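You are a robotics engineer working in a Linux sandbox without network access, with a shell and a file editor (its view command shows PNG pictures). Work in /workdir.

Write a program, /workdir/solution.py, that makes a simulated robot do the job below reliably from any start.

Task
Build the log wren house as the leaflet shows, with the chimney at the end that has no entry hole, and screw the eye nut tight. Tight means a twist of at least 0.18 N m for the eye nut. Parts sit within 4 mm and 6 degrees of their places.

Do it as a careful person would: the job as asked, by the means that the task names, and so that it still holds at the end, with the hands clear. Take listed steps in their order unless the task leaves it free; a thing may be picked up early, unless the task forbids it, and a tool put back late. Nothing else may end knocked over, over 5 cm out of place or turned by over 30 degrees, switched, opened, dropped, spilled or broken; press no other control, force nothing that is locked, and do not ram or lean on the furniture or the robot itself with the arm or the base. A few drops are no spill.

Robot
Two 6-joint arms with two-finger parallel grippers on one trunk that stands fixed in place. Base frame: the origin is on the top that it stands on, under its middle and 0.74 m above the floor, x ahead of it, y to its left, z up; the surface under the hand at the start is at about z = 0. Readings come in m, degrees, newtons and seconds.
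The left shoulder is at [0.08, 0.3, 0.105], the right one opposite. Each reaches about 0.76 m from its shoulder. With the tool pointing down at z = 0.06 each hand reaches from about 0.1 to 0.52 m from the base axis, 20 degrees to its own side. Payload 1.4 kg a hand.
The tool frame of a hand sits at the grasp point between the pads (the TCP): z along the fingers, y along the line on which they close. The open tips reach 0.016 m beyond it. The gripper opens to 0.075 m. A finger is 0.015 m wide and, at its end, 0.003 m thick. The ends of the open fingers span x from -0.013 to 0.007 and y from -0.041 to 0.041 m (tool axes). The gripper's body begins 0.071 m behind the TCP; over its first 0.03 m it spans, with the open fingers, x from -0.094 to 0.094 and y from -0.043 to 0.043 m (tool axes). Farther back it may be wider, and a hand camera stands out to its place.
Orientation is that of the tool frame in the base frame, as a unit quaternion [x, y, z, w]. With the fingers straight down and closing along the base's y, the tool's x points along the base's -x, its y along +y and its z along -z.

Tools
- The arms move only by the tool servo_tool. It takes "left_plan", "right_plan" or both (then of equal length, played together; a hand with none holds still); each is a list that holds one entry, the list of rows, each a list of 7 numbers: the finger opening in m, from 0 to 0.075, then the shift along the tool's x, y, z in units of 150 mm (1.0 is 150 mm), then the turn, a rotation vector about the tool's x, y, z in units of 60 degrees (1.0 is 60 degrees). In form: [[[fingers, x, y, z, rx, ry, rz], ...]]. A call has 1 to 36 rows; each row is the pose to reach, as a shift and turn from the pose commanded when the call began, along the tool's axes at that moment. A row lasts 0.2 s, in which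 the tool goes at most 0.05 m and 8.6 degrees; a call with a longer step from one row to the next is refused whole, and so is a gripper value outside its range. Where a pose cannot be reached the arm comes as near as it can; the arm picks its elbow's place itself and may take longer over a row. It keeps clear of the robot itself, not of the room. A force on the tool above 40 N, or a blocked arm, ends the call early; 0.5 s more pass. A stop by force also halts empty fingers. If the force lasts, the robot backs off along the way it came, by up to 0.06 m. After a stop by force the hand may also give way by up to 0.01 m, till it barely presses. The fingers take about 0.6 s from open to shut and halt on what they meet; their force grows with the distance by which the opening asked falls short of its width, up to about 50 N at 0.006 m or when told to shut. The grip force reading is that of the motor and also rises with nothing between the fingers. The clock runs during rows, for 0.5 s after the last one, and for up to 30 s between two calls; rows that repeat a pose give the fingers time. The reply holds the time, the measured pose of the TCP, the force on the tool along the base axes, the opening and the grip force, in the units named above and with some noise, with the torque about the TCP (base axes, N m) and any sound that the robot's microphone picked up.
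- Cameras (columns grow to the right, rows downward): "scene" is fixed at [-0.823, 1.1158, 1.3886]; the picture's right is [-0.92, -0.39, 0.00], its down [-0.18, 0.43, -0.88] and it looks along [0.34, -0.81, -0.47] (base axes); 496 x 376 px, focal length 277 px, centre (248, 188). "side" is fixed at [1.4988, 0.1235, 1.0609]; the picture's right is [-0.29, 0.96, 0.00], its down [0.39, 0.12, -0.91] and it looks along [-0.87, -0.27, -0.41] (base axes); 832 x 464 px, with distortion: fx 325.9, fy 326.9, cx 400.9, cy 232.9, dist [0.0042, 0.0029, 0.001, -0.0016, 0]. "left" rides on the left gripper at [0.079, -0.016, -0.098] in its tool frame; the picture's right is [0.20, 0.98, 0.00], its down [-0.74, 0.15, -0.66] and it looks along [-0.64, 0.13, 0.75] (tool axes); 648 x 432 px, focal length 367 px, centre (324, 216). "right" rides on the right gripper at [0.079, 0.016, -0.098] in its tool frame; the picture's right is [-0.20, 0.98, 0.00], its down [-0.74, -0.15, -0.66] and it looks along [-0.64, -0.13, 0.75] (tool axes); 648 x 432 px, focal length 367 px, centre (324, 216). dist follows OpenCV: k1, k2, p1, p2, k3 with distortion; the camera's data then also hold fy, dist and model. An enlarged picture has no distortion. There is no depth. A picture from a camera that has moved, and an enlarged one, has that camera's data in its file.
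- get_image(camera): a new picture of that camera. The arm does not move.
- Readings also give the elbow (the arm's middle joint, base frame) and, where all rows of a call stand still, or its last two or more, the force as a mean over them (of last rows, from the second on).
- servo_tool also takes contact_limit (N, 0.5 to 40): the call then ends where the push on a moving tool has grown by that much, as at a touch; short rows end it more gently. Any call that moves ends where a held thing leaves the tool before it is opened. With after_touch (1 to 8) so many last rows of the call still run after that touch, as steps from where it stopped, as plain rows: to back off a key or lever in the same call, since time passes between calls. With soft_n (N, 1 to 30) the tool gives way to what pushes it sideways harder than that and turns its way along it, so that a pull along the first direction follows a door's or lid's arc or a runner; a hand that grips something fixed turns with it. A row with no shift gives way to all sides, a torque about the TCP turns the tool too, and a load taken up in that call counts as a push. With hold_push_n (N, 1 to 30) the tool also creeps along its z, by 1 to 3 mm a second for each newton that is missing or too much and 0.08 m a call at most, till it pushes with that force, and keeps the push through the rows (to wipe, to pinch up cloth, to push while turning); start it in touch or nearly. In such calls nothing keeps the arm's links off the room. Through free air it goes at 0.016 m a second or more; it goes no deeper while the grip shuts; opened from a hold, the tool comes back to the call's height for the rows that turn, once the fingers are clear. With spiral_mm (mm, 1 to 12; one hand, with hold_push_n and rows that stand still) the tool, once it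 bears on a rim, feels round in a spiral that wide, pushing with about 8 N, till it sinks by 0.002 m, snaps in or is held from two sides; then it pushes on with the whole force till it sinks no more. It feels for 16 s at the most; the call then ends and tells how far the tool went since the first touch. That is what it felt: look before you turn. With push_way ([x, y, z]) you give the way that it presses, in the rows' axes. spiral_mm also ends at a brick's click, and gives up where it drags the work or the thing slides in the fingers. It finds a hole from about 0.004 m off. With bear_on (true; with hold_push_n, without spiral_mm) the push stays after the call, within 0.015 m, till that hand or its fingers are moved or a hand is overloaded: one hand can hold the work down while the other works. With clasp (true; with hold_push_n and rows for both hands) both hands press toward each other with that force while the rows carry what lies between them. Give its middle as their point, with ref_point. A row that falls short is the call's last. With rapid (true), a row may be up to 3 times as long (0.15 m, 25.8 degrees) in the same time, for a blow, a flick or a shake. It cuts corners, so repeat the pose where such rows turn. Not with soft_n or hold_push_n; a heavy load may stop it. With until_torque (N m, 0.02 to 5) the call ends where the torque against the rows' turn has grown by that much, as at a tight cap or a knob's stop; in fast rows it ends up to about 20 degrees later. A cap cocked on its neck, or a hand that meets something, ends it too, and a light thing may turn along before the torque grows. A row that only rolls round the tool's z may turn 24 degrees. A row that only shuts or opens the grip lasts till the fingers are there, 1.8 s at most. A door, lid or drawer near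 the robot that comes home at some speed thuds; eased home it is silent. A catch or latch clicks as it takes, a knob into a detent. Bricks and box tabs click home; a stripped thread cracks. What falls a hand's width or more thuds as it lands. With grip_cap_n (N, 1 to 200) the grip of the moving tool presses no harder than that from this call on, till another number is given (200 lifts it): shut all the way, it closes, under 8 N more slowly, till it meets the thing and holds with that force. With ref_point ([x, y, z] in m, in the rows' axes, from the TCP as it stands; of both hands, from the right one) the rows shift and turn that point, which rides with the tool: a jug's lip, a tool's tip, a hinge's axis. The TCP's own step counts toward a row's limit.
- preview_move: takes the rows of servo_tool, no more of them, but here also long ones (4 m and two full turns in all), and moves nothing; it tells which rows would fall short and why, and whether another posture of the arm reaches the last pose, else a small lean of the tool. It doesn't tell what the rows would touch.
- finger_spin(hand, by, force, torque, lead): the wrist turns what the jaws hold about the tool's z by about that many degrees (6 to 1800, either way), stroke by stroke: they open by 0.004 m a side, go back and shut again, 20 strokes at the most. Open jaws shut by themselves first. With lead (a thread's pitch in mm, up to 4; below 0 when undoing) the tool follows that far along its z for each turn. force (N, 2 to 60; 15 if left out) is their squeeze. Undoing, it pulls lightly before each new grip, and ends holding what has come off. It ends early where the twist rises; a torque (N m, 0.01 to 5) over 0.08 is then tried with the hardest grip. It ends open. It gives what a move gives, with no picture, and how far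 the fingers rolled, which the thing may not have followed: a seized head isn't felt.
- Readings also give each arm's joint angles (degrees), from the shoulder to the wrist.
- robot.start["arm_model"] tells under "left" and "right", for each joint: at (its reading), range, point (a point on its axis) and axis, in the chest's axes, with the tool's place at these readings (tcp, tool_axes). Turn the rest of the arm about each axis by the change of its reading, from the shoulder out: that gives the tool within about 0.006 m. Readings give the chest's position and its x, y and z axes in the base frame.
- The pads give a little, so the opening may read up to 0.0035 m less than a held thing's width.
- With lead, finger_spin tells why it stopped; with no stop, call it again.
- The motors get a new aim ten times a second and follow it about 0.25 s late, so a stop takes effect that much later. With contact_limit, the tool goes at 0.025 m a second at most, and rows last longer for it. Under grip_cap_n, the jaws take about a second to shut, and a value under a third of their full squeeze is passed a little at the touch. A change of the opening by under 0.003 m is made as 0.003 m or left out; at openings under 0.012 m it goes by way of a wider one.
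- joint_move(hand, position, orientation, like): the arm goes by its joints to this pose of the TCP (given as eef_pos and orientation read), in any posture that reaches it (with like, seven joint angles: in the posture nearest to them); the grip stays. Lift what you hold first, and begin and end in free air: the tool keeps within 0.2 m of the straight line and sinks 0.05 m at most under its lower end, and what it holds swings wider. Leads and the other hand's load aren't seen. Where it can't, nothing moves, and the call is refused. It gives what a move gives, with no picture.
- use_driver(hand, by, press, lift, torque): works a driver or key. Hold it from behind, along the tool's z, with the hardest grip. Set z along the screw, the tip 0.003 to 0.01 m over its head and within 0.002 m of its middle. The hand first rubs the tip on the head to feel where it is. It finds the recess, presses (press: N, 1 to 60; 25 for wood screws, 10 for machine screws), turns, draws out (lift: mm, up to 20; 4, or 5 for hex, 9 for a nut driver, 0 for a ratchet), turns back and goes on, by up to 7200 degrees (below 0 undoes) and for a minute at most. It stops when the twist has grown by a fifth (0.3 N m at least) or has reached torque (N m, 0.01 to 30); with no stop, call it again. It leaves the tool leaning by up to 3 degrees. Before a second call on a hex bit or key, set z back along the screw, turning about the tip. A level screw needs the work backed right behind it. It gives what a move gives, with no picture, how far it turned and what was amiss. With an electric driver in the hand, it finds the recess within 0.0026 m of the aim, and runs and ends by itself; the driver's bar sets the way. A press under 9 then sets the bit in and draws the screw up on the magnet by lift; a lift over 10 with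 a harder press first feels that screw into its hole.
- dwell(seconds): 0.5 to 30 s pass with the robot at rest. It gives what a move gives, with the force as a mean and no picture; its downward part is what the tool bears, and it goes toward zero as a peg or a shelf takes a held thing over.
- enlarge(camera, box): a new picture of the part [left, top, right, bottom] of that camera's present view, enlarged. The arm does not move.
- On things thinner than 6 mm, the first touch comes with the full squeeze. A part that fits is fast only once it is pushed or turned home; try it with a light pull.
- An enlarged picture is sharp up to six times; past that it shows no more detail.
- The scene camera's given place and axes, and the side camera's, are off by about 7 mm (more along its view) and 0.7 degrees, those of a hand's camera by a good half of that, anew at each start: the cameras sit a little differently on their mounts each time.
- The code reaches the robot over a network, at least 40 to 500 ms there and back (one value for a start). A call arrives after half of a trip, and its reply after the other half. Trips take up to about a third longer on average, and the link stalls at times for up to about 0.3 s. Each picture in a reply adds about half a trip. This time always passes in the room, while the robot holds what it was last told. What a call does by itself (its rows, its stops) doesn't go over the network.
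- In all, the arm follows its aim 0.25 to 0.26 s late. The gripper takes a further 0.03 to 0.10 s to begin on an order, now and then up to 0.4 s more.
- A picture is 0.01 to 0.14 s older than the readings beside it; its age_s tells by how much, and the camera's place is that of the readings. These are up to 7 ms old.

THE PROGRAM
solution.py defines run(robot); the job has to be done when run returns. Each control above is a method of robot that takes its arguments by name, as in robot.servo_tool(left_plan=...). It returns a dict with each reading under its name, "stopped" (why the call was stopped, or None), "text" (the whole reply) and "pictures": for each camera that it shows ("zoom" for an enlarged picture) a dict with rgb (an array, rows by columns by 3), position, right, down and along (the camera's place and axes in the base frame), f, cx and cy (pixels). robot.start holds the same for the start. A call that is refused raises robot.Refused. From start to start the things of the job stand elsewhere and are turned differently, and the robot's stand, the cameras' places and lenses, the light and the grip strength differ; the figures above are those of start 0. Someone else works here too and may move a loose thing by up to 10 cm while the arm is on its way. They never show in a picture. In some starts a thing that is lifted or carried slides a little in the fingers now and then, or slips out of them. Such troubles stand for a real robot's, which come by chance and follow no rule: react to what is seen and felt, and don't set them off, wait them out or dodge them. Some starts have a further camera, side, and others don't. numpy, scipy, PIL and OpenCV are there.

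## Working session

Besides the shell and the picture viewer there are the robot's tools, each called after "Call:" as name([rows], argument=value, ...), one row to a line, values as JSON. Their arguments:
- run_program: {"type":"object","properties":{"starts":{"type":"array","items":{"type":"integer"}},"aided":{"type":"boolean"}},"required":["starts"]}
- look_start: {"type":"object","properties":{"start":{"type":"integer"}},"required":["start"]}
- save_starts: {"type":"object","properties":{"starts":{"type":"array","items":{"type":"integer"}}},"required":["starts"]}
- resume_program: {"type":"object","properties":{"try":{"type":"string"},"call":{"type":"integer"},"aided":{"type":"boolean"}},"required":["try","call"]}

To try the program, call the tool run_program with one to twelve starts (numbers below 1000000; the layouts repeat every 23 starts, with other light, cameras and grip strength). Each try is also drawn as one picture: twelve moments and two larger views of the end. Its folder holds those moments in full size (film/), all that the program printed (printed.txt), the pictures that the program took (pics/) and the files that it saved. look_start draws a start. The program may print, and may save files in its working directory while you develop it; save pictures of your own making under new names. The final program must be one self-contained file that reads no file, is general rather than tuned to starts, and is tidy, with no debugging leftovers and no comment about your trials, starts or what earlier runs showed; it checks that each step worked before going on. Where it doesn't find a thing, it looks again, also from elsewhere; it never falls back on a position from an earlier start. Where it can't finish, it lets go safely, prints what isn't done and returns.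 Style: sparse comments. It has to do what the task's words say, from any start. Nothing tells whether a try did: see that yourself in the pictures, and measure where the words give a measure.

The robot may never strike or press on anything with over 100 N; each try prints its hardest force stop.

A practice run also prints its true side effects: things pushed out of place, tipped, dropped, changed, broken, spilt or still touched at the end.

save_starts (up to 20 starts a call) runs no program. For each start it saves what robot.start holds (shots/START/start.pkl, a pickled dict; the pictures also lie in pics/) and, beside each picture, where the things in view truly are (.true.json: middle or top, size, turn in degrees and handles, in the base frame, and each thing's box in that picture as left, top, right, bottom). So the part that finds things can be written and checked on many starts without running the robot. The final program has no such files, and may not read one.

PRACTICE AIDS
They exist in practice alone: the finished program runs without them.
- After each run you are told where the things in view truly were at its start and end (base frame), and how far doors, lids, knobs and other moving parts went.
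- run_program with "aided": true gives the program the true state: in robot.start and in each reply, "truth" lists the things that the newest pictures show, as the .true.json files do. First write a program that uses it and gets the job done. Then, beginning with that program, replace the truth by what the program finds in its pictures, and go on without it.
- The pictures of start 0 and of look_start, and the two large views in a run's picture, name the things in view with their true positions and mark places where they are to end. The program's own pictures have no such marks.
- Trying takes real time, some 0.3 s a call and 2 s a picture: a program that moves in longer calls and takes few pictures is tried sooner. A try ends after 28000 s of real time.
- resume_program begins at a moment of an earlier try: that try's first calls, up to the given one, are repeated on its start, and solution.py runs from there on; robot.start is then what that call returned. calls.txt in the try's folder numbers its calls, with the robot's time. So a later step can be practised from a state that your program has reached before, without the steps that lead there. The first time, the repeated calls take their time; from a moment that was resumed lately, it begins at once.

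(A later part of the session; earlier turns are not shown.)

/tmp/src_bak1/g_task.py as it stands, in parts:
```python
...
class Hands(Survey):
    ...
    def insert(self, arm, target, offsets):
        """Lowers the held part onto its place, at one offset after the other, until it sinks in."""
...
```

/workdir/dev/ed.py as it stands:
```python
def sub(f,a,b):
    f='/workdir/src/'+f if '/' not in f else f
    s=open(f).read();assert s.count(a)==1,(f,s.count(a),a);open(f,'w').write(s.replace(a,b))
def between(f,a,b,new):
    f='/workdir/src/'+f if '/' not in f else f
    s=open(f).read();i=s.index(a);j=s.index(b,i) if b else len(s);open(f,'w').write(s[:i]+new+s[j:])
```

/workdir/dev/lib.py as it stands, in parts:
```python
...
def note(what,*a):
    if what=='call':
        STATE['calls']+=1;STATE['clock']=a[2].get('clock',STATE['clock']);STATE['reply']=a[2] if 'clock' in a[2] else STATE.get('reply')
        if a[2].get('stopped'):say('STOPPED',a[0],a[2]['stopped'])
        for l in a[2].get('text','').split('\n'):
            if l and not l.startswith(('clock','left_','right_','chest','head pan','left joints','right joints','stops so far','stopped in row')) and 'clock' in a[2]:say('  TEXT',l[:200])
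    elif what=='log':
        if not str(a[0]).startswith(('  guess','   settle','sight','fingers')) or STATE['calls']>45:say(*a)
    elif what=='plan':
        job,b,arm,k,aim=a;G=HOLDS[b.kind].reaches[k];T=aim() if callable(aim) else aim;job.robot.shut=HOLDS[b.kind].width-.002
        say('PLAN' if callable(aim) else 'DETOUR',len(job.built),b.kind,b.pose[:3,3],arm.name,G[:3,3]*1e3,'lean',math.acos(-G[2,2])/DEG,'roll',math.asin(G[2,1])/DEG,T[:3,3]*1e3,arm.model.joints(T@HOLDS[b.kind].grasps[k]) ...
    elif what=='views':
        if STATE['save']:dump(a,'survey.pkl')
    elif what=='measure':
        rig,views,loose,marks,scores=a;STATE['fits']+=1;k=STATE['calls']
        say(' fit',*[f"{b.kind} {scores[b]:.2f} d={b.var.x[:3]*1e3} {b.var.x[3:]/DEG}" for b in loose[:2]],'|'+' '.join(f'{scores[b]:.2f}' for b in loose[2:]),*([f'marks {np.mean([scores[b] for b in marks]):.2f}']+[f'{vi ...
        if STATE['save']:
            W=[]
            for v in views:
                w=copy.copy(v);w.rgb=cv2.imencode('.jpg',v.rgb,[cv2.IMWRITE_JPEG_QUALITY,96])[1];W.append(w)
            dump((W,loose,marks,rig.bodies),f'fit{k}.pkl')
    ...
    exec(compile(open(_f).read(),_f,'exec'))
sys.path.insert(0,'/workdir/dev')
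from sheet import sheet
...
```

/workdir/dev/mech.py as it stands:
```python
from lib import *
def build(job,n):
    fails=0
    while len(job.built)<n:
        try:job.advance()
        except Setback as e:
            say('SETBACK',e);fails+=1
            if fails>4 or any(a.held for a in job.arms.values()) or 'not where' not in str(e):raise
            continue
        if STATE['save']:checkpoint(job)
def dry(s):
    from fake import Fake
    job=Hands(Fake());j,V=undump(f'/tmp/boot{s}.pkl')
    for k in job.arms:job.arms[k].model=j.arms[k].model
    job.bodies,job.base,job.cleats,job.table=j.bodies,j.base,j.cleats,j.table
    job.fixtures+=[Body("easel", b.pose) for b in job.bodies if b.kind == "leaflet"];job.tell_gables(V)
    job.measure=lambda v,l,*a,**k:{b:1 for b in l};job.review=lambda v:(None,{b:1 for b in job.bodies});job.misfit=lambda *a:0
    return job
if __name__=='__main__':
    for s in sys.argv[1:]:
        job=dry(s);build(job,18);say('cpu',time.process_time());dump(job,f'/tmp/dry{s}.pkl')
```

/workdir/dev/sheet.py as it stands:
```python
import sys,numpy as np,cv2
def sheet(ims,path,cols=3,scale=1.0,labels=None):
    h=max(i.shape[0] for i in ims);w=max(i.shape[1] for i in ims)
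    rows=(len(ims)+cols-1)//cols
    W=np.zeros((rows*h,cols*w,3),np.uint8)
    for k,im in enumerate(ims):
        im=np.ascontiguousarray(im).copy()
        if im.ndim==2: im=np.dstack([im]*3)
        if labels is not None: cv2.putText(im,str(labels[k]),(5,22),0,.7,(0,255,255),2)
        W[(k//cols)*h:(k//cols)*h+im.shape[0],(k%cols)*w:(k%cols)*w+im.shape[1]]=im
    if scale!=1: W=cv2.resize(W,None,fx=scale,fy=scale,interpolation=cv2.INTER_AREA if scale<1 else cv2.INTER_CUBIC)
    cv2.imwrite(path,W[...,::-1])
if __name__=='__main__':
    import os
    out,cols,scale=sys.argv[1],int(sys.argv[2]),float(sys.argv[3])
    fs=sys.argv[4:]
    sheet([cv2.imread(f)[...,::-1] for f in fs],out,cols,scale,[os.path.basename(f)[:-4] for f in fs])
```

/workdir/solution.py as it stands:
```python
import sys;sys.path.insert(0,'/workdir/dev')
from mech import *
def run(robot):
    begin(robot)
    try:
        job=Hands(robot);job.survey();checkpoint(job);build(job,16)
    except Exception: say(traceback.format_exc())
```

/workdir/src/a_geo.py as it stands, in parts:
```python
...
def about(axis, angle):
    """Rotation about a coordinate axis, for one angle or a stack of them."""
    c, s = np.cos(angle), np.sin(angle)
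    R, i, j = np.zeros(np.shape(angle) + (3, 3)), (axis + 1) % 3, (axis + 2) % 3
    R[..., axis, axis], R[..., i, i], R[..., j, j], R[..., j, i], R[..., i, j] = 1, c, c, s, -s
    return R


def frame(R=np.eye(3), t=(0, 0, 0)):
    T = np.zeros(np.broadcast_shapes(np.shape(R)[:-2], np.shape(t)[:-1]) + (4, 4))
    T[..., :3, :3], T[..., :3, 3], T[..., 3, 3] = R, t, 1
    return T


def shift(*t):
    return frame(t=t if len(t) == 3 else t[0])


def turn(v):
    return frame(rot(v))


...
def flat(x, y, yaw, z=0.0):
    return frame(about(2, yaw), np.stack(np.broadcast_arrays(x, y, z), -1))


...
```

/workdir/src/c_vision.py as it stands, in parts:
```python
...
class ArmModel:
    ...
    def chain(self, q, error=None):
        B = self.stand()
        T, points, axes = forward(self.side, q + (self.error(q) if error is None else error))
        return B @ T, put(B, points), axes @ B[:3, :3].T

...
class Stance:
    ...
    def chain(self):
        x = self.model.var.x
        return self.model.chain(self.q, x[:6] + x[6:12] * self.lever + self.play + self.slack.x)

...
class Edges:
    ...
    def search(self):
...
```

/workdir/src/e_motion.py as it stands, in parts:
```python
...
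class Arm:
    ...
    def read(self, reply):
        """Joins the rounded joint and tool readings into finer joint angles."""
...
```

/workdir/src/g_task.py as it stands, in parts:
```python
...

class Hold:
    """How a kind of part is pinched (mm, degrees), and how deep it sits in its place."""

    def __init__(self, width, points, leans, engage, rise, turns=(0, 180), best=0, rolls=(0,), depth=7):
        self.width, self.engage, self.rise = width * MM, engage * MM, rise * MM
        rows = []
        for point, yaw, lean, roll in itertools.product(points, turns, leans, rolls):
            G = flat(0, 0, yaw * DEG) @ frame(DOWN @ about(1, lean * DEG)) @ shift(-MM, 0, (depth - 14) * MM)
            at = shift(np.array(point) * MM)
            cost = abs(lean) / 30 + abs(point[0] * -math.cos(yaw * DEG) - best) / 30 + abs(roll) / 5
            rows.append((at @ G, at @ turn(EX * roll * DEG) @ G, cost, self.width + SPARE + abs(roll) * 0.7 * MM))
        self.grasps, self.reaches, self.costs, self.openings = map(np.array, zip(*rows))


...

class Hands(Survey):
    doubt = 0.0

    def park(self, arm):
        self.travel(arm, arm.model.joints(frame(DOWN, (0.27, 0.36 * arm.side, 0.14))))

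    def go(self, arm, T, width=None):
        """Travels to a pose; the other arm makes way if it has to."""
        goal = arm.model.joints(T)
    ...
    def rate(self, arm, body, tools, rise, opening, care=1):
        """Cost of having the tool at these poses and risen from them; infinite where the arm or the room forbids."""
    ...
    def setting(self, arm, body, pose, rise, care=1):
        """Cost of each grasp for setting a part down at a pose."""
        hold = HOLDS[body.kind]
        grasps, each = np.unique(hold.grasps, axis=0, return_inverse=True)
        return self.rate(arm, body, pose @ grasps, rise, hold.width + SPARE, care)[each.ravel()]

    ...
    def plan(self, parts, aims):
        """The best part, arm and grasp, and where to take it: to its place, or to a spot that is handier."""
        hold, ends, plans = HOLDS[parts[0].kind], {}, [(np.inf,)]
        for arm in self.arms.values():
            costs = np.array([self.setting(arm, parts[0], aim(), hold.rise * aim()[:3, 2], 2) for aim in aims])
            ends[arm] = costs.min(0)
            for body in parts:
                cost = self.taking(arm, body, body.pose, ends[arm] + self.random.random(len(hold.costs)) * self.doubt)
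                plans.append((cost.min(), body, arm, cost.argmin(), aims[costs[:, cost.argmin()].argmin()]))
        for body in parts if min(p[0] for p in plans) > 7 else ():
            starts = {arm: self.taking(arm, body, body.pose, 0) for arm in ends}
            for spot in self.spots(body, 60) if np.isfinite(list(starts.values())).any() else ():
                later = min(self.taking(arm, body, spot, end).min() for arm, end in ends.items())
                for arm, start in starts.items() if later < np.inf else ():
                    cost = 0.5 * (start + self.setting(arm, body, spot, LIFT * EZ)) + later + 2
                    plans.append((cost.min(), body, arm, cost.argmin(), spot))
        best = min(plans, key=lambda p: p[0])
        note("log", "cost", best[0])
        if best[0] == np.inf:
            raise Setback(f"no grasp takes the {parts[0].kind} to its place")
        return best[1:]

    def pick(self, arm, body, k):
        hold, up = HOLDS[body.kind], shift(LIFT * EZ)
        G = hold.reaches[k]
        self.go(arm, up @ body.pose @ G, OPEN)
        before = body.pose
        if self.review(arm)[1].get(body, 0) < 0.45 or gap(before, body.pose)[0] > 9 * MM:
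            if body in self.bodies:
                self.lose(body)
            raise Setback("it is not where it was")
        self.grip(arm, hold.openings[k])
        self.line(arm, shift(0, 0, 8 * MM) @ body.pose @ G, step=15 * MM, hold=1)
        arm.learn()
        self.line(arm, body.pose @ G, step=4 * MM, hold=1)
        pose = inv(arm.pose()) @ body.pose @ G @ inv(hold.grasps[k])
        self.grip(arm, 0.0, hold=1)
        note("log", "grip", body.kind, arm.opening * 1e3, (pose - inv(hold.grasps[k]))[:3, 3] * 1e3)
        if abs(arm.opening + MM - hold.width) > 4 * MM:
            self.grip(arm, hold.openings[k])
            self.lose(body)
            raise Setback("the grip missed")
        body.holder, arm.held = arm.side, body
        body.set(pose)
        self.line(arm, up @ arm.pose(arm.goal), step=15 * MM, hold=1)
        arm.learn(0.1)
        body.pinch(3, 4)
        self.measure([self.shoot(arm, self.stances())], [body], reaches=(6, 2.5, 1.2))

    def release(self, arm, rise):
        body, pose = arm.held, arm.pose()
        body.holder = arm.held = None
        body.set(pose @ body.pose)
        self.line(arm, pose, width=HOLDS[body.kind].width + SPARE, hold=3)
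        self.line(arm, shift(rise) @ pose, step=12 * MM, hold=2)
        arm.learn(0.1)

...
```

```bash
cd /workdir; cat > /tmp/e3.py <<'EOF'
import sys;sys.path.insert(0,'/workdir/dev')
from ed import *
between('g_task.py','class Hold:','class Hands(','''def pinches(width, points, leans, turns=(0, 180), rolls=(0,), depth=7, best=0, extra=0):
    """Grasps of a part (mm, degrees); one that comes in rolled rights the part as it shuts."""
    for point, yaw, lean, roll in itertools.product(points, turns, leans, rolls):
        G = flat(0, 0, yaw * DEG) @ frame(DOWN @ about(1, lean * DEG)) @ shift(-MM, 0, (depth - 14) * MM)
        at = shift(np.array(point) * MM)
        cost = extra + abs(lean) / 30 + abs(point[0] * -math.cos(yaw * DEG) - best) / 30 + abs(roll) / 5
        yield at @ G, at @ turn(EX * roll * DEG) @ G, cost, width * MM, width * MM + SPARE + abs(roll) * 0.7 * MM


class Hold:
    """How deep a kind of part sits in its place, from how high it is lowered, and its grasps."""

    def __init__(self, engage, rise, *grasps):
        self.engage, self.rise = engage * MM, rise * MM
        self.grasps, self.reaches, self.costs, self.widths, self.openings = map(np.array, zip(*itertools.chain(*grasps)))


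SPARE, LIFT, COURSE = 16 * MM, 45 * MM, 11.3 * MM
STEEP, WIDE, FOUR = range(-30, 31, 10), range(-42, 43, 7), (0, 90, 180, 270)
GABLE_HOLD = Hold(5.5, 34, pinches(20.5, [(0, 0, 50), (16, 0, 44), (-16, 0, 44)], WIDE, rolls=(0, 8, -8, 16, -16, 24, -24)))
HOLDS = dict(
    log=Hold(5.4, 28, pinches(20.7, [(x, 0, 0) for x in (0, 12, -12, 26, -26)], STEEP, best=12)),
    plain=GABLE_HOLD, entry=GABLE_HOLD,
    roof=Hold(11, 26, pinches(13.5, [(x, 0, 16) for x in (0, 18, -18)], STEEP)),
    ridge=Hold(22, 42, pinches(41.2, [(x, 0, 12) for x in (0, 15, -15, 35, -35, 60, -60)], WIDE),
               pinches(9.7, [(58, 0, 27)], WIDE, FOUR, depth=4, extra=3)),
    chimney=Hold(12, 28, pinches(24.3, [(0, 0, 22)], WIDE, FOUR)),
    nut=Hold(3, 25, pinches(21, [(0, 0, 4.5)], [s * a for s in (1, -1) for a in range(58, 111, 6)], (90, 270), depth=5)))


''')
sub('g_task.py','''        grasps, each = np.unique(hold.grasps, axis=0, return_inverse=True)
        return self.rate(arm, body, pose @ grasps, rise, hold.width + SPARE, care)[each.ravel()]''','''        cost = np.zeros(len(hold.costs))
        for width in np.unique(hold.widths):
            grasps, each = np.unique(hold.grasps[hold.widths == width], axis=0, return_inverse=True)
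            cost[hold.widths == width] = self.rate(arm, body, pose @ grasps, rise, width + SPARE, care)[each.ravel()]
        return cost''')
sub('g_task.py','abs(arm.opening + MM - hold.width) > 4 * MM','abs(arm.opening + MM - hold.widths[k]) > 4 * MM')
sub('g_task.py','width=HOLDS[body.kind].width + SPARE, hold=3','width=float(arm.opening) + SPARE, hold=3')
sub('/workdir/dev/lib.py','HOLDS[b.kind].width-.002','HOLDS[b.kind].widths[k]-.001')
EOF
python /tmp/e3.py; (python dev/mech.py 0 4 2>&1 | grep -E "PLAN 1[2-9]|DETOUR|SETB|cpu|Error" |cut -c1-170) > /tmp/a13.txt & (python dev/mech.py 2 7 2>&1 | grep -E "PLAN 1[2-9]|DETOUR|SETB|cpu|Error"|cut -c1-170) > /tmp/a2.txt; wait; cat /tmp/a13.txt /tmp/a2.txt
```

```text
[271 423s] DETOUR 11 log [0.56 0.18 0.01] left [7.63 0.   5.56] lean 30.00 roll 0.00 [235.04 225.54  10.55] [-15.7   22.07 117.14  68.05  -6.22 -12.12]
[311 490s] PLAN 12 plain [ 0.52 -0.06 -0.  ] right [ 3.94 -0.   55.87] lean 42.00 roll 0.00 [390.58 -26.14  84.4 ] [ 29.26  17.89  84.73  53.66  37.64 -52.33]
[338 533s] PLAN 13 entry [ 0.48  0.36 -0.  ] left [-1.57  0.   56.89] lean 21.00 roll 0.00 [280.58 -26.02  84.4 ] [-55.86  17.18  79.84  62.41 -10.72  33.62]
[365 580s] PLAN 14 roof [ 0.28  0.34 -0.  ] left [-1.  0. 23.] lean 0.00 roll 0.00 [335.63  22.38 118.65] [-29.07  12.79  94.67  51.18 -29.28 -32.8 ]
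[390 616s] PLAN 15 roof [ 0.27 -0.39 -0.  ] right [-1.  0. 23.] lean 0.00 roll 0.00 [335.53 -74.54 118.65] [19.29 11.99 95.85 59.48 34.75 23.69]
[415 651s] PLAN 16 ridge [ 0.62 -0.37 -0.  ] right [58.   -5.95 35.1 ] lean 42.00 roll 0.00 [335.58 -26.08 146.85] [ 28.75  19.43  73.11  64.1   37.84 -52.92]
[444 704s] PLAN 17 chimney [ 0.14 -0.04  0.  ] right [ 0.    3.2  28.31] lean 35.00 roll 0.00 [393.58 -26.14 165.95] [ 44.25  20.04  67.56  66.31 -21.87  39.28]
[467 736s] cpu 35.53
[742 437s] DETOUR 11 log [0.53 0.24 0.01] left [11.  0.  7.] lean 0.00 roll 0.00 [151.45 129.72  10.55] [-55.72  -7.07 136.08  50.47   0.06 -43.83]
[783 513s] PLAN 12 plain [ 0.51 -0.   -0.  ] left [-3.2   0.   56.31] lean 35.00 roll 0.00 [390.43 -23.78  84.4 ] [-38.94  27.19  69.25  58.82 -26.39  48.16]
[809 551s] PLAN 13 entry [ 0.61  0.3  -0.  ] left [ 2.4   1.83 56.39] lean 31.92 roll 16.00 [280.43 -24.11  84.4 ] [-52.6   12.64  87.34  56.05 -16.53  36.75]
[835 592s] PLAN 14 roof [ 0.3  -0.39 -0.  ] right [ 1.  0. 23.] lean 0.00 roll 0.00 [335.57 -72.41 118.65] [22.47  8.23 99.43 53.8  30.15 24.81]
[862 634s] PLAN 15 roof [ 0.22  0.34 -0.  ] left [-2.2   0.   22.72] lean 10.00 roll 0.00 [335.28  24.52 118.65] [-26.98  24.12  81.11  67.08 -35.5  -23.16]
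[887 672s] PLAN 16 ridge [ 0.52 -0.39 -0.  ] right [-2.4   0.   18.65] lean 28.00 roll 0.00 [335.43 -23.95 146.85] [ 52.71  13.4   79.88  64.27 -24.01  47.41]
[912 710s] PLAN 17 chimney [ 0.18  0.05 -0.  ] right [ 3.2  -0.   28.31] lean 35.00 roll 0.00 [393.43 -23.77 165.95] [ 48.27  18.16  69.22  62.94 -27.36  40.79]
[936 751s] cpu 73.08
[302 478s] PLAN 12 plain [ 0.59  0.1  -0.  ] left [ 2.4   1.83 56.39] lean 31.92 roll 16.00 [390.77 -24.32  84.4 ] [-42.02  30.14  62.73  64.36 -20.85  45.81]
[326 513s] PLAN 13 entry [ 0.53  0.28 -0.  ] left [-1.57  0.   56.89] lean 21.00 roll 0.00 [280.77 -24.31  84.4 ] [-55.96  16.47  80.81  61.73 -12.06  33.59]
[350 553s] PLAN 14 roof [ 0.37  0.33 -0.  ] left [-1.  0. 23.] lean 0.00 roll 0.00 [335.78  24.14 118.65] [-28.89  12.26  95.39  50.78 -30.57 -32.49]
[375 589s] PLAN 15 roof [ 0.39 -0.39 -0.  ] right [-1.  0. 23.] lean 0.00 roll 0.00 [335.77 -72.78 118.65] [20.76 12.08 95.79 58.7  31.42 24.09]
[400 627s] DETOUR 16 ridge [ 0.64 -0.33 -0.  ] right [58.    5.95 35.1 ] lean 42.00 roll 0.00 [ 291.1  -311.82    0.  ] [ 16.14  11.99 115.84  61.98 -42.88 103.07]
[414 653s] PLAN 16 ridge [ 0.29 -0.31  0.  ] right [-3.2   0.   18.31] lean 35.00 roll 0.00 [335.77 -24.32 146.85] [ 52.34  11.23  85.35  60.32 -28.22  46.13]
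[441 697s] PLAN 17 chimney [0.13 0.01 0.  ] right [-0.   -3.2  28.31] lean 35.00 roll 0.00 [393.77 -24.32 165.95] [ 45.59  20.96  66.37  66.63 -25.44  39.33]
[466 736s] cpu 39.36
[729 386s] DETOUR 11 log [0.5  0.09 0.01] left [1. 0. 7.] lean 0.00 roll 0.00 [157.33  80.77  10.55] [-71.12   7.33 122.46  52.98   0.64  40.04]
[771 468s] PLAN 12 plain [ 0.64 -0.26 -0.  ] right [-3.2   0.   56.31] lean 35.00 roll 0.00 [390.88 -24.68  84.4 ] [ 33.33  20.13  79.06  58.43  28.08 -49.06]
[793 501s] PLAN 13 entry [0.45 0.32 0.  ] left [-2.4   0.   56.65] lean 28.00 roll 0.00 [280.88 -24.42  84.4 ] [-51.2   14.81  85.51  59.52 -16.71  36.68]
[820 547s] PLAN 14 roof [ 0.37 -0.39 -0.  ] right [-1.  0. 23.] lean 0.00 roll 0.00 [335.77 -73.02 118.65] [20.76 10.53 97.33 57.15 31.8  26.88]
[847 591s] PLAN 15 roof [ 0.24  0.34 -0.  ] left [-1.  0. 23.] lean 0.00 roll 0.00 [335.99  23.91 118.65] [-27.36  17.16  90.09  57.41 -30.37 -30.94]
[872 627s] PLAN 16 ridge [ 0.61 -0.33 -0.  ] right [-3.2   0.   18.31] lean 35.00 roll 0.00 [335.88 -24.55 146.85] [ 52.93   9.92  86.4   59.22 -27.91  49.62]
[897 668s] PLAN 17 chimney [ 0.14 -0.06  0.  ] right [-0.   -3.2  28.31] lean 35.00 roll 0.00 [393.88 -24.69 165.95] [ 45.99  19.34  68.16  65.02 -25.1   42.61]
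[920 699s] cpu 76.97
```

```bash
cd /workdir; sed -i 's/WIDE, FOUR, depth=4, extra=3)/WIDE, FOUR, depth=4, extra=7)/; s/if min(p\[0\] for p in plans) > 7 else/if min(p[0] for p in plans) > 9 else/' src/g_task.py; sed -i 's/build(job,16)/build(job,18)/' solution.py; cat > dev/sum.py <<'EOF'
import sys,re,glob
import numpy as np
for d in sorted(glob.glob(f'/workdir/runs/{sys.argv[1]}*')):
    print('==',d[14:]);L=open(d+'/log.txt').read().split('\n');reh=pk=0;on=False;last=''
    for l in L:
        on=on or 'CHECKPOINT' in l
        if not on:
            if re.search('Traceback|Error|Setback',l):print(l[:170])
            continue
        if 'rehearse' in l:reh+=1
        elif 'peck' in l:pk+=1
        elif ' PLAN ' in l:last=re.sub(r' +',' ',l);reh=pk=0;last=' '.join(last.split(' ')[3:5])+(' L' if 'left' in l else ' R')
        elif 'PLACED' in l:print(f"{last} r{reh}p{pk} {l.split()[5]}{l.split()[0]}]",end='; ')
        elif re.search('SETBACK|LOST|STOPPED|DETOUR|TEXT|Error|NUT',l):print('\n  ',l[:170])
    print('\n  end',[l for l in L if l.startswith('[')][-1][:14])
EOF
```

```text
(no output)
```

Call:
run_program(starts=[1,2,7,10])

```text
start 1: the program ran to its end; ended at 384 s after 198 calls; force stops 0; side effects: none; picture: runs/027_start1/film.png
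truly, at the start (base frame, m): notched log middle [0.155, 0.242, 0.011], turned -105.0 degrees; notched log middle [0.271, 0.212, 0.011], turned -100.0 degrees; notched log middle [0.322, 0.227, 0.011], turned -90.0 degrees; notched log middle [0.376, 0.213, 0.011], turned -86.0 degrees; notched log middle [0.149, -0.119, 0.011], turned 66.0 degrees; notched log middle [0.43, 0.221, 0.011], turned -91.0 degrees; notched log middle [0.485, 0.241, 0.011], turned -101.0 degrees; notched log middle [0.267, -0.157, 0.011], turned -107.0 degrees; notched log middle [0.479, -0.209, 0.011], turned -82.0 degrees; notched log middle [0.329, -0.159, 0.011], turned -91.0 degrees; notched log middle [0.377, -0.158, 0.011], turned -84.0 degrees; notched log middle [0.429, -0.195, 0.011], turned -89.0 degrees; entry gable middle [0.568, 0.364, 0.035], turned -78.0 degrees; plain gable middle [0.472, 0.022, 0.035], turned -76.0 degrees; roof board middle [0.299, 0.388, 0.011], turned -95.0 degrees; roof board middle [0.224, -0.323, 0.011], turned 87.0 degrees
truly, at the end (base frame, m): notched log middle [0.155, 0.242, 0.011], turned -105.0 degrees; notched log middle [0.333, 0.079, 0.039], turned 1.0 degrees; notched log middle [0.279, 0.222, 0.011], turned -85.0 degrees; notched log middle [0.389, 0.025, 0.028], turned -90.0 degrees; notched log middle [0.279, 0.024, 0.028], turned 90.0 degrees; notched log middle [0.43, 0.221, 0.011], turned -91.0 degrees; notched log middle [0.485, 0.241, 0.011], turned -101.0 degrees; notched log middle [0.334, -0.031, 0.039], turned -179.0 degrees; notched log middle [0.479, -0.209, 0.011], turned -82.0 degrees; notched log middle [0.278, 0.023, 0.051], turned -90.0 degrees; notched log middle [0.377, -0.158, 0.011], turned -84.0 degrees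; notched log middle [0.429, -0.195, 0.011], turned -89.0 degrees; entry gable middle [0.568, 0.364, 0.035], turned -78.0 degrees; plain gable middle [0.472, 0.022, 0.035], turned -76.0 degrees; roof board middle [0.299, 0.388, 0.011], turned -95.0 degrees; roof board middle [0.224, -0.323, 0.011], turned 87.0 degrees

start 2: the program ran to its end; ended at 929 s after 590 calls; force stops 0; side effects: none; picture: runs/027_start2/film.png
truly, at the start (base frame, m): notched log middle [0.163, 0.134, 0.011], turned 90.0 degrees; notched log middle [0.207, 0.133, 0.011], turned -86.0 degrees; notched log middle [0.28, 0.175, 0.011], turned -109.0 degrees; notched log middle [0.353, 0.168, 0.011], turned -89.0 degrees; notched log middle [0.099, -0.14, 0.011], turned -20.0 degrees; notched log middle [0.419, 0.16, 0.011], turned -96.0 degrees; notched log middle [0.516, 0.02, 0.011], turned 96.0 degrees; notched log middle [0.207, -0.283, 0.011], turned 81.0 degrees; notched log middle [0.494, -0.161, 0.011], turned -101.0 degrees; notched log middle [0.308, -0.215, 0.011], turned -90.0 degrees; notched log middle [0.374, -0.207, 0.011], turned -94.0 degrees; notched log middle [0.421, -0.223, 0.011], turned -88.0 degrees; entry gable middle [0.528, 0.283, 0.035], turned 64.0 degrees; plain gable middle [0.588, 0.103, 0.035], turned 78.0 degrees; roof board middle [0.373, 0.326, 0.011], turned -90.0 degrees; roof board middle [0.385, -0.387, 0.011], turned -86.0 degrees
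truly, at the end (base frame, m): notched log middle [0.281, -0.025, 0.05], turned 90.0 degrees; notched log middle [0.281, -0.026, 0.073], turned -90.0 degrees; notched log middle [0.335, 0.03, 0.039], turned 0.0 degrees; notched log middle [0.337, 0.029, 0.062], turned 0.0 degrees; notched log middle [0.39, -0.025, 0.027], turned 90.0 degrees; notched log middle [0.391, -0.027, 0.073], turned -90.0 degrees; notched log middle [0.336, 0.028, 0.084], turned 180.0 degrees; notched log middle [0.28, -0.025, 0.027], turned 90.0 degrees; notched log middle [0.336, -0.082, 0.084], turned 180.0 degrees; notched log middle [0.391, -0.026, 0.05], turned -90.0 degrees; notched log middle [0.335, -0.08, 0.039], turned 180.0 degrees; notched log middle [0.336, -0.081, 0.062], turned 179.0 degrees; entry gable middle [0.282, -0.026, 0.119], turned -90.0 degrees; plain gable middle [0.391, -0.026, 0.119], turned 90.0 degrees; roof board middle [0.337, 0.029, 0.128], turned -90.0 degrees; roof board middle [0.337, -0.082, 0.128], turned -90.0 degrees

start 7: the program ran to its end; ended at 348 s after 208 calls; force stops 0; side effects: none; picture: runs/027_start7/film.png
truly, at the start (base frame, m): notched log middle [0.18, 0.14, 0.011], turned -118.0 degrees; notched log middle [0.278, 0.17, 0.011], turned -100.0 degrees; notched log middle [0.33, 0.17, 0.011], turned -89.0 degrees; notched log middle [0.386, 0.192, 0.011], turned -87.0 degrees; notched log middle [0.115, -0.142, 0.011], turned 156.0 degrees; notched log middle [0.431, 0.16, 0.011], turned -92.0 degrees; notched log middle [0.499, 0.088, 0.011], turned -84.0 degrees; notched log middle [0.248, -0.257, 0.011], turned -91.0 degrees; notched log middle [0.472, -0.19, 0.011], turned -89.0 degrees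; notched log middle [0.296, -0.22, 0.011], turned -91.0 degrees; notched log middle [0.385, -0.217, 0.011], turned -90.0 degrees; notched log middle [0.43, -0.223, 0.011], turned -90.0 degrees; entry gable middle [0.449, 0.323, 0.035], turned -4.0 degrees; plain gable middle [0.636, -0.263, 0.035], turned 176.0 degrees; roof board middle [0.239, 0.338, 0.011], turned 79.0 degrees; roof board middle [0.368, -0.386, 0.011], turned 88.0 degrees
truly, at the end (base frame, m): notched log middle [0.334, 0.03, 0.039], turned 1.0 degrees; notched log middle [0.278, 0.17, 0.011], turned -100.0 degrees; notched log middle [0.33, 0.17, 0.011], turned -89.0 degrees; notched log middle [0.386, 0.192, 0.011], turned -87.0 degrees; notched log middle [0.279, -0.026, 0.028], turned 90.0 degrees; notched log middle [0.431, 0.16, 0.011], turned -92.0 degrees; notched log middle [0.499, 0.088, 0.011], turned -84.0 degrees; notched log middle [0.389, -0.025, 0.028], turned -90.0 degrees; notched log middle [0.472, -0.19, 0.011], turned -89.0 degrees; notched log middle [0.296, -0.22, 0.011], turned -91.0 degrees; notched log middle [0.334, -0.08, 0.041], turned 179.0 degrees; notched log middle [0.43, -0.223, 0.011], turned -90.0 degrees; entry gable middle [0.449, 0.323, 0.035], turned -4.0 degrees; plain gable middle [0.636, -0.263, 0.035], turned 176.0 degrees; roof board middle [0.239, 0.338, 0.011], turned 79.0 degrees; roof board middle [0.368, -0.386, 0.011], turned 88.0 degrees

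start 10: the program ran to its end; ended at 923 s after 476 calls; force stops 0; side effects: none; picture: runs/027_start10/film.png
truly, at the start (base frame, m): notched log middle [0.131, 0.151, 0.011], turned -86.0 degrees; notched log middle [0.204, 0.159, 0.011], turned -75.0 degrees; notched log middle [0.311, 0.166, 0.011], turned -67.0 degrees; notched log middle [0.38, 0.169, 0.011], turned -90.0 degrees; notched log middle [0.167, -0.234, 0.011], turned -106.0 degrees; notched log middle [0.428, 0.21, 0.011], turned -85.0 degrees; notched log middle [0.483, 0.176, 0.011], turned -85.0 degrees; notched log middle [0.273, -0.21, 0.011], turned -95.0 degrees; notched log middle [0.541, -0.242, 0.011], turned 86.0 degrees; notched log middle [0.33, -0.207, 0.011], turned -91.0 degrees; notched log middle [0.372, -0.221, 0.011], turned -89.0 degrees; notched log middle [0.447, -0.234, 0.011], turned -108.0 degrees; entry gable middle [0.61, 0.254, 0.035], turned 169.0 degrees; plain gable middle [0.496, -0.053, 0.035], turned -84.0 degrees; roof board middle [0.269, 0.34, 0.011], turned -93.0 degrees; roof board middle [0.268, -0.391, 0.011], turned -88.0 degrees
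truly, at the end (base frame, m): notched log middle [0.389, -0.025, 0.05], turned -90.0 degrees; notched log middle [0.279, -0.025, 0.027], turned -90.0 degrees; notched log middle [0.334, 0.029, 0.039], turned 0.0 degrees; notched log middle [0.279, -0.025, 0.05], turned -90.0 degrees; notched log middle [0.333, -0.08, 0.062], turned -180.0 degrees; notched log middle [0.334, 0.03, 0.062], turned 0.0 degrees; notched log middle [0.388, -0.024, 0.073], turned -90.0 degrees; notched log middle [0.389, -0.026, 0.027], turned -90.0 degrees; notched log middle [0.334, 0.031, 0.085], turned 0.0 degrees; notched log middle [0.334, -0.08, 0.039], turned 180.0 degrees; notched log middle [0.278, -0.025, 0.073], turned -91.0 degrees; notched log middle [0.332, -0.079, 0.085], turned -179.0 degrees; entry gable middle [0.568, -0.047, 0.011], turned 115.0 degrees; plain gable middle [0.389, -0.023, 0.12], turned -91.0 degrees; roof board middle [0.269, 0.34, 0.011], turned -93.0 degrees; roof board middle [0.268, -0.391, 0.011], turned -88.0 degrees
```

```bash
cd /workdir; python dev/sum.py 027
```

```text
== 027_start1
0 log R r2p1 0.73[77]; 1 log L r3p1 0.75[106]; 2 log R r1p1 0.74[132]; 3 log L r2p1 0.80[159]; 4 log R r3p1 0.80[187]; 
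   [198 384s] STOPPED servo_tool stopped in row 6 (left hand): the held thing left the tool; the commanded pose is now the measured one

   [198 384s] SETBACK stopped in row 6 (left hand): the held thing left the tool; the commanded pose is now the measured one

  end [198 384s] Tra
== 027_start10
0 log L r4p2 0.72[85]; 
   [91 203s] LOST log [ 168.52 -230.35   10.88]
1 log R r2p1 0.72[113]; 2 log L r2p1 0.73[142]; 3 log R r5p1 0.76[172]; 4 log L r5p1 0.67[202]; 5 log R r6p2 0.74[239]; 6 log R r2p1 0.71[264]; 7 log L r2p1 0.69[291]; 8 log R r11p3 0.65[339]; 9 log L r8p1 0.71[372]; 10 log R r6p2 0.71[407]; 11 log R r6p1 0.68[438]; 12 plain R r4p1 0.82[463]; 
   [476 922s] STOPPED servo_tool stopped in row 17 (left hand): the held thing left the tool; the commanded pose is now the measured one

   [476 922s]   TEXT heard: thud

   [476 922s] SETBACK stopped in row 17 (left hand): the held thing left the tool; the commanded pose is now the measured one

  end [476 922s] Tra
== 027_start2

   [56 125s] LOST log [208.59 133.03  10.66]

   [56 125s] SETBACK it is not where it was
0 log R r2p1 0.71[86]; 1 log R r2p1 0.70[109]; 2 log L r4p1 0.70[138]; 3 log R r5p1 0.71[168]; 4 log L r9p3 0.70[214]; 5 log R r5p1 0.64[244]; 6 log L r1p1 0.76[270]; 7 log R r1p1 0.72[296]; 8 log L r3p1 0.63[324]; 9 log L r1p1 0.70[348]; 10 log L r10p2 0.74[385]; 11 log R r10p2 0.64[424]; 12 plain L r1p1 0.85[450]; 13 entry L r3p1 0.79[476]; 14 roof L r2p1 0.77[502]; 15 roof R r1p1 0.71[527]; 
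   [527 836s] DETOUR 16 ridge [ 0.64 -0.33 -0.  ] right [58.    5.95 35.1 ] lean 42.00 roll 0.00 [ 509.08 -244.14    0.  ] [ 20.26  43.7   68.26  52.56 -41.07  65.72]
16 ridge R r3p2 0.79[580]; 16 ridge R r3p2 0.79[584]; 16 ridge R r3p2 0.80[588]; 
   [590 929s] SETBACK it does not sit

  end [590 929s] Tra
== 027_start7
0 log R r1p1 0.70[76]; 1 log R r1p1 0.77[100]; 2 log L r12p3 0.76[149]; 3 log R r12p3 0.68[198]; 3 log R r12p3 0.67[202]; 3 log R r12p3 0.65[206]; 
   [208 348s] SETBACK it does not sit

  end [208 348s] Tra
```

```bash
cd /workdir; grep -A12 "PLAN 13" runs/027_start10/log.txt | cut -c1-190 | grep -v Trace; sed -n '464,477p' runs/027_start10/calls.txt | tr '\n' ';'; echo; grep -A6 "PLAN 5" runs/027_start1/log.txt | cut -c1-190; sed -n '188,199p' runs/027_start1/calls.txt | tr '\n' ';'; echo;  sed -n '/PLAN 3/,/SETBACK/p' runs/027_start7/log.txt | grep -v " fit "| cut -c1-170
```

```text
[463 894s] PLAN 13 entry [ 0.61  0.26 -0.  ] left [-2.4   0.   56.65] lean 28.00 roll 0.00 [277.78 -24.44  84.41] [-53.51  10.58  89.48  53.19 -18.12  34.79]
[466 900s]  fit entry 0.83 d=[ 0.23 -0.77 -0.01] [ 0.04 -0.03  0.12] |
[470 907s] grip entry 20.20 [-0.44 -0.49 -0.54]
[472 909s]  fit entry 0.84 d=[-1.78 -0.1   3.16] [-0.42  0.21 -0.27] |
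[476 922s] STOPPED servo_tool stopped in row 17 (left hand): the held thing left the tool; the commanded pose is now the measured one
[476 922s]   TEXT heard: thud
[476 922s] SETBACK stopped in row 17 (left hand): the held thing left the tool; the commanded pose is now the measured one
  File "solution.py", line 6, in run
    job=Hands(robot);job.survey();checkpoint(job);build(job,18)
                                                  ~~~~~^^^^^^^^
  File "/workdir/dev/mech.py", line 5, in build
    try:job.advance()
464 896.2 s joint_move;465 899.9 s servo_tool;466 900.2 s get_image;467 901.6 s servo_tool;468 903.6 s servo_tool;469 905.4 s servo_tool;470 906.8 s servo_tool;471 908.8 s servo_tool;472 909.1 s get_image;473 910.3 s joint_move;474 914.8 s servo_tool;475 918.2 s joint_move;476 922.5 s servo_tool;
[187 356s] PLAN 5 log [0.32 0.23 0.01] left [11.  0.  7.] lean 0.00 roll 0.00 [388.15  23.91  50.49] [-43.73  39.97  65.    72.43  -0.93  43.64]
[193 375s]  fit log 0.80 d=[-0.19 -0.02 -0.04] [ 0.   -0.04  0.26] log 0.72 d=[ 0.03 -0.02  0.12] [ 0.05 -0.01 -0.54] |0.78 0.78
[197 382s] grip log 20.20 [ 0.97  0.31 -0.18]
[198 384s] STOPPED servo_tool stopped in row 6 (left hand): the held thing left the tool; the commanded pose is now the measured one
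[198 384s] SETBACK stopped in row 6 (left hand): the held thing left the tool; the commanded pose is now the measured one
[198 384s] Traceback (most recent call last):
  File "solution.py", line 6, in run
188 359.5 s joint_move;189 365.0 s servo_tool;190 366.6 s joint_move;191 372.9 s servo_tool;192 375.1 s servo_tool;193 375.4 s get_image;194 377.1 s servo_tool;195 379.1 s servo_tool;196 380.8 s servo_tool;197 382.1 s servo_tool;198 384.2 s servo_tool;
[149 263s] PLAN 3 log [ 0.39 -0.22  0.01] right [11.  0.  7.] lean 0.00 roll 0.00 [335.6  -80.3   39.19] [36.37 24.39 92.4  62.08 -0.75 37.91]
[156 273s] grip log 20.00 [-0.   -0.63  0.35]
[168 295s]   rehearse [ 0.25 -0.42  8.18] [-0.04 -0.09 -0.03] [ 0.03  0.02 -0.2   0.22  0.09  0.06] [0. 0.]
[169 296s]   peck [ 1.9  -0.33  0.4 ] [-0.02 -0.06 -0.09] [ 0.17 -0.52 -0.41  0.96  0.06  0.27]
[171 296s]   misfit [1.84 0.06 0.26 1.91 0.32 4.43] [ 0.52  2.17 -0.15]
[175 302s]   rehearse [ 0.01 -1.07  7.26] [-0.02 -0.    0.2 ] [ 0.14  0.14 -0.18  0.02  0.02 -0.06] [0. 0.]
[176 304s]   rehearse [1.22 0.68 7.29] [ 0.04 -0.13  0.19] [ 0.12 -0.05  0.12  0.06  0.04 -0.08] [ 0.01 -0.8 ]
[177 307s]   rehearse [-0.69 -0.13  7.7 ] [-0.09  0.07  0.27] [ 0.08 -0.04 -0.03 -0.04  0.03 -0.19] [ 0.74 -0.39]
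[178 309s]   rehearse [-0.45 -0.86  8.58] [-0.11  0.13  0.39] [ 0.19 -0.01 -0.29  0.13  0.01 -0.21] [ 0.43 -0.45]
[179 312s]   rehearse [0.57 0.57 7.7 ] [-0.1   0.06  0.23] [ 0.09 -0.21  0.22 -0.12  0.05 -0.13] [ 0.25 -0.8 ]
[180 313s]   peck [1.47 0.43 1.05] [-0.26  0.13  0.21] [ 0.14 -0.78 -0.21  0.72  0.14 -0.07]
[182 313s]   misfit [1.47 1.31 0.37 1.55 1.6  4.38] [ 0.24  2.09 -0.16]
[186 319s]   rehearse [-1.23  0.24  8.9 ] [-0.02  0.13  0.06] [ 0.01  0.07 -0.48  0.28 -0.06 -0.04] [ 0.25 -0.8 ]
[187 322s]   rehearse [1.15 0.85 7.92] [0.11 0.02 0.03] [ 0.06 -0.09  0.01  0.12 -0.1   0.03] [-0.67 -0.61]
[188 324s]   rehearse [0.25 0.76 8.04] [ 0.04  0.14 -0.17] [-0.03 -0.27  0.22 -0.06 -0.1   0.15] [ 0.02 -0.1 ]
[189 326s]   rehearse [-1.24  0.38  6.94] [-0.08  0.23 -0.17] [-0.16 -0.1   0.22 -0.36 -0.06  0.02] [0.13 0.24]
[190 329s]   rehearse [-0.47 -1.19  8.15] [-0.02  0.13 -0.03] [ 0.05  0.09 -0.34  0.11 -0.05  0.09] [-0.37  0.39]
[191 331s]   rehearse [-0.14  0.2   7.78] [ 0.08  0.06 -0.15] [-0.04  0.07 -0.2   0.12 -0.1   0.12] [-0.55 -0.08]
[192 333s]   peck [0.77 0.72 0.73] [ 0.08  0.08 -0.26] [-0.05 -0.45 -0.59  1.   -0.09  0.22]
[194 333s]   misfit [ 0.67  1.36 -0.55  0.69  3.12  0.49] [ 0.36  0.54 -0.92]
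[198 337s] PLACED log 2 0.68 [334.82 -79.45  42.18]
[198 337s]   misfit [ 0.48 -1.78  3.1   0.5   0.42  2.9 ] [ 0.73 -0.11 -1.14]
[202 341s] PLACED log 2 0.67 [334.78 -79.41  42.03]
[202 341s]   misfit [ 0.44 -1.56  2.82  0.46  0.2   2.89] [ 2.33  0.02 -0.92]
[206 344s] PLACED log 2 0.65 [334.78 -79.4   42.  ]
[206 344s]   misfit [ 0.38 -1.48  2.8   0.4   0.17  2.83] [ 3.22 -0.01 -0.86]
[208 348s] SETBACK it does not sit
```

```bash
cd /workdir; sed -n '/PLAN 12/,/SETBACK/p' runs/027_start2/log.txt | grep -v -E " fit |CHECKP|cost|rehearse"| cut -c1-150
```

```text
[424 684s] PLAN 12 plain [ 0.59  0.11 -0.  ] left [ 3.2   1.74 56.06] lean 38.05 roll 16.00 [389.85 -25.66  84.4 ] [-40.02  25.07  72.15  55.57 -26.68
[431 696s] grip plain 20.20 [-0.39  0.56 -0.34]
[444 718s]   peck [ 0.35 -0.44  0.29] [-0.42  0.22  0.07] [ 0.02 -0.45 -0.34  0.32  0.11 -0.01]
[446 718s]   misfit [0.08 0.32 1.38 0.09 0.7  1.4 ] [-0.32  0.01 -0.2 ]
[450 722s] PLACED plain 0 0.85 [389.19 -25.23  85.64]
[450 722s]   misfit [0.1  0.38 1.19 0.1  0.75 1.28] [-0.    0.04 -0.19]
[450 722s] PLAN 13 entry [ 0.53  0.28 -0.  ] left [-1.57  0.   56.89] lean 21.00 roll 0.00 [279.76 -25.03  84.4 ] [-56.05  16.47  80.69  61.79 -12.09 
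[458 737s] grip entry 20.30 [-0.27 -0.51 -0.4 ]
[470 764s]   peck [0.29 0.78 0.61] [ 0.37 -0.32 -0.02] [ 0.1  -0.51 -0.43  0.5   0.08  0.16]
[472 764s]   misfit [-0.56  0.5   1.39 -0.56  0.51  1.29] [ 0.61 -0.05 -0.01]
[476 768s] PLACED entry 0 0.79 [281.06 -24.64  85.55]
[476 768s]   misfit [-0.63  0.61  1.2  -0.63  0.71  1.1 ] [ 0.01 -0.06 -0.05]
[476 768s] PLAN 14 roof [ 0.37  0.33 -0.  ] left [-1.  0. 23.] lean 0.00 roll 0.00 [334.91  23.07 120.  ] [-29.07  12.76  94.35  51.84 -30.74 -31.65]
[484 782s] grip roof 13.00 [ 0.47 -0.96  0.02]
[495 798s]   peck [0.23 0.28 1.57] [-0.22 -0.08 -0.21] [ 0.01  0.13 -0.34  0.43  0.13  0.33]
[496 800s]   down [ 0.58  1.06 -1.47]
[498 800s]   misfit [-0.54 -0.75  0.94 -0.54 -0.89  0.73] [ 0.3  -0.11  0.07]
[502 804s] PLACED roof 0 0.77 [336.28  22.7  120.54]
[502 804s]   misfit [-0.65 -0.64  1.19 -0.64 -0.62  0.9 ] [ 0.09 -0.15 -0.01]
[502 804s] PLAN 15 roof [ 0.39 -0.39 -0.  ] right [-1.  0. 23.] lean 0.00 roll 0.00 [335.52 -75.33 119.85] [20.48 11.65 95.99 58.9  31.41 24.16]
[509 814s] grip roof 13.00 [-0.02  0.75  0.17]
[520 830s]   peck [0.37 0.41 1.48] [ 0.02 -0.14  0.08] [-0.08  0.04 -0.09  0.26  0.06 -0.26]
[521 832s]   down [ 0.6  -0.57 -1.35]
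[523 832s]   misfit [-0.68  0.3   0.27 -0.68  0.3   0.58] [ 0.18  0.16 -0.  ]
[527 836s] PLACED roof 0 0.71 [336.19 -76.25 119.43]
[527 836s]   misfit [-0.61  1.21  0.26 -0.61  1.15  0.37] [0.33 0.05 0.03]
[527 836s] DETOUR 16 ridge [ 0.64 -0.33 -0.  ] right [58.    5.95 35.1 ] lean 42.00 roll 0.00 [ 509.08 -244.14    0.  ] [ 20.26  43.7   68.26  52.56 -
[535 854s] grip ridge 8.80 [0.22 0.59 0.91]
[544 866s] PLAN 16 ridge [ 0.51 -0.24  0.  ] right [-3.2   0.   18.31] lean 35.00 roll 0.00 [335.15 -24.96 148.13] [ 52.4   10.96  85.22  60.51 -28.02
[552 880s] grip ridge 41.40 [ 0.43  0.08 -0.11]
[565 903s]   peck [-1.33 -0.51 11.3 ] [-0.45  0.54  0.09] [-0.04  0.25 -0.34  0.75  0.18 -0.07]
[566 905s]   down [ 1.04 -0.68  1.42]
[568 905s]   misfit [-0.76 -0.93  2.98 -0.75  0.33  2.63] [-0.01 -0.18 -0.66]
[573 912s]   peck [-0.5  -0.68 11.25] [-0.36  0.28 -0.11] [-0.06  0.13 -0.11  0.45 -0.03  0.04]
[574 914s]   down [ 0.63 -0.77  1.32]
[576 914s]   misfit [-0.62 -0.85  2.53 -0.61  0.11  2.38] [ 0.66 -0.08 -0.5 ]
[580 918s] PLACED ridge 1 0.79 [334.79 -25.75 150.61]
[580 918s]   misfit [ 0.26 -1.93  2.55  0.27 -0.53  2.57] [-0.68  0.01 -0.73]
[584 921s] PLACED ridge 1 0.79 [334.95 -25.67 150.39]
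[584 921s]   misfit [ 0.53 -1.95  2.27  0.54 -0.47  2.4 ] [-0.78  0.07 -0.77]
[588 925s] PLACED ridge 1 0.80 [334.32 -25.49 150.44]
[588 925s]   misfit [ 0.28 -1.88  2.35  0.29 -0.36  2.43] [-0.57  0.05 -0.79]
[590 929s] SETBACK it does not sit
```

```bash
cd /workdir; cat > /tmp/t.py <<'EOF'
import re,glob,numpy as np
np.set_printoptions(precision=2,suppress=True,linewidth=200)
G=[];PK=[]
for f in glob.glob('runs/027*/log.txt'):
    g=[];L=open(f).read().split('\n')
    for i,l in enumerate(L):
        v=lambda l:np.array([float(x) for x in re.findall(r'-?\d+\.\d*(?:e-?\d+)?',l.split('] ',1)[1])])
        if 'rehearse' in l:a=v(l);g.append(np.r_[a[:2]+a[12:14],a[2],a[6:12],a[:2]])
        if 'peck' in l:
            G.append(np.array(g));a=v(l);m=[v(x) for x in L[i+1:i+4] if 'misfit' in x]
            if g[-1][2]<11:PK.append(np.r_[g[-1][-2:],a[:3],max(m[0][2],m[0][5]) if m else 9,np.abs(m[0][[0,1,3,4]]).max() if m else 9])
            g=[]
F=np.array([g[0] for g in G]);print('first',F.mean(0),F.std(0))
R=np.concatenate([(g-g.mean(0))*np.sqrt(len(g)/(len(g)-1)) for g in G if len(g)>2]);print('within',R.std(0))
print('means',np.array([g.mean(0) for g in G if len(g)>3]).std(0))
P=np.array(PK);print(P[np.argsort(P[:,5])].T);ok=P[:,5]<2.5;print(ok.mean(),np.corrcoef(P[:,0],P[:,2])[0,1],np.corrcoef(P[:,1],P[:,3])[0,1])
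EOF
python /tmp/t.py; ls runs/027_start2/ck5*; python -c "
import cv2
a=[cv2.imread(f'runs/027_start{s}/film.png') for s in (1,10,2)];print(a[0].shape)
import numpy as np
h=a[0].shape[0];cv2.imwrite('v/a.png',np.vstack([x[int(h*.6):] for x in a[:2]]))"
```

```text
first [-0.08  0.16  8.14 -0.    0.04 -0.05  0.06  0.04 -0.   -0.1   0.18] [0.69 0.72 3.34 0.09 0.15 0.29 0.26 0.13 0.14 0.68 0.73]
within [0.75 0.66 0.89 0.1  0.11 0.29 0.2  0.09 0.12 0.92 0.87]
means [0.69 0.69 0.54 0.05 0.14 0.16 0.2  0.2  0.12 0.37 0.29]
[[-0.04  0.14  0.37  0.42 -0.3   0.63  0.61 -0.44  0.28  0.36 -0.01 -0.22  0.29 -0.56 -0.17 -0.09 -0.27  0.44 -0.13  0.02  0.56  0.2  -0.13  0.65 -0.14  0.51  0.56  0.23 -0.23 -0.25 -0.93 -0.15
  -0.21 -0.02 -0.47 -0.11  0.57  0.25 -0.07  0.41  0.61  0.01 -0.49 -0.61  2.08 -0.22 -0.15 -0.17  0.17]
 [ 0.24  0.22 -0.18 -0.46  0.59 -0.2   0.2  -0.08  0.07 -0.31  0.14  0.26 -0.44 -0.39 -0.29 -0.63  0.25 -0.01  0.22 -0.    0.06  0.17  0.15  0.18  0.2   0.06 -0.16  0.18 -0.37 -0.08  0.33 -0.09
   0.48 -0.21  0.21 -0.47  0.57 -0.42 -0.3  -0.57 -0.35  0.06  0.16  0.21  0.5  -0.29  0.14  0.44  0.48]
 [ 1.41  0.96 -0.6   0.82  0.52  1.29 -0.67  0.85 -0.85  0.81 -0.08  0.27 -0.19  0.8  -0.56 -0.76  0.9   0.34 -0.7  -0.85 -0.55 -0.17 -0.65 -0.36  0.77 -1.56 -1.32 -0.73  1.7   0.11  0.07 -0.61
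   0.29  0.35  0.03  1.33  1.47  1.9   1.54 -0.49  1.14 -1.3  -1.88 -1.87  0.33 -2.96  0.91 -1.37 -1.71]
 [-1.55 -0.76 -0.48 -0.38  1.8  -0.28 -0.25 -0.18  0.36 -0.64 -0.57 -0.36  0.33 -0.45  0.69 -0.83 -0.52 -0.9   0.65 -0.91 -1.52 -0.23  0.98  0.8   0.72  0.51 -1.05 -0.51 -0.96 -0.94  0.69  0.71
   0.78 -0.44  0.85 -0.35  0.43 -0.33 -0.88 -0.37 -0.6  -0.36  0.17  0.19 -0.54  0.52 -0.52  1.12  0.8 ]
 [-0.92 -1.32 -0.84 -1.1  -1.62 -0.59 -0.51 -0.72 -1.16 -0.77 -0.87 -1.08 -1.05 -1.07 -0.95 -0.75 -0.85 -0.92 -0.97 -0.45 -0.84 -1.23 -1.35 -0.98  0.73 -0.34 -0.75 -0.75 -0.72 -0.62 -0.22  1.45
   0.61  0.29 -0.9  -0.15  1.05  0.4   2.06  1.04  1.4   2.61  2.72  1.72  0.2   1.8   1.38  1.66  3.24]
 [-0.27 -0.25 -0.16 -0.16 -0.04 -0.02 -0.02  0.    0.12  0.16  0.18  0.19  0.2   0.2   0.22  0.22  0.25  0.28  0.32  0.32  0.34  0.36  0.42  0.47  0.49  0.51  0.58  0.69  0.8   0.8   0.82  0.88
   1.39  1.4   1.49  1.49  4.38  4.43  4.49  5.05  5.18  5.23  5.25  5.39  5.44  5.53  5.7   5.77  9.  ]
 [ 1.65  1.01  0.89  0.81  1.17  0.91  1.31  0.81  0.69  0.93  0.84  0.99  0.85  0.86  0.99  0.77  1.18  0.73  1.17  1.18  1.06  0.87  0.67  1.09  3.12  1.46  2.09  1.51  1.55  1.48  1.87  0.74
   0.56  0.7   0.8   1.61  1.6   1.91  1.09  1.45  1.13  0.89  1.69  1.09  1.09  1.66  1.46  1.8   9.  ]]
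0.7346938775510204 0.07394356859376243 0.4123639097945239
runs/027_start2/ck502.pkl
runs/027_start2/ck52.pkl
runs/027_start2/ck527.pkl
runs/027_start2/ck544.pkl
(1000, 1280, 3)
```

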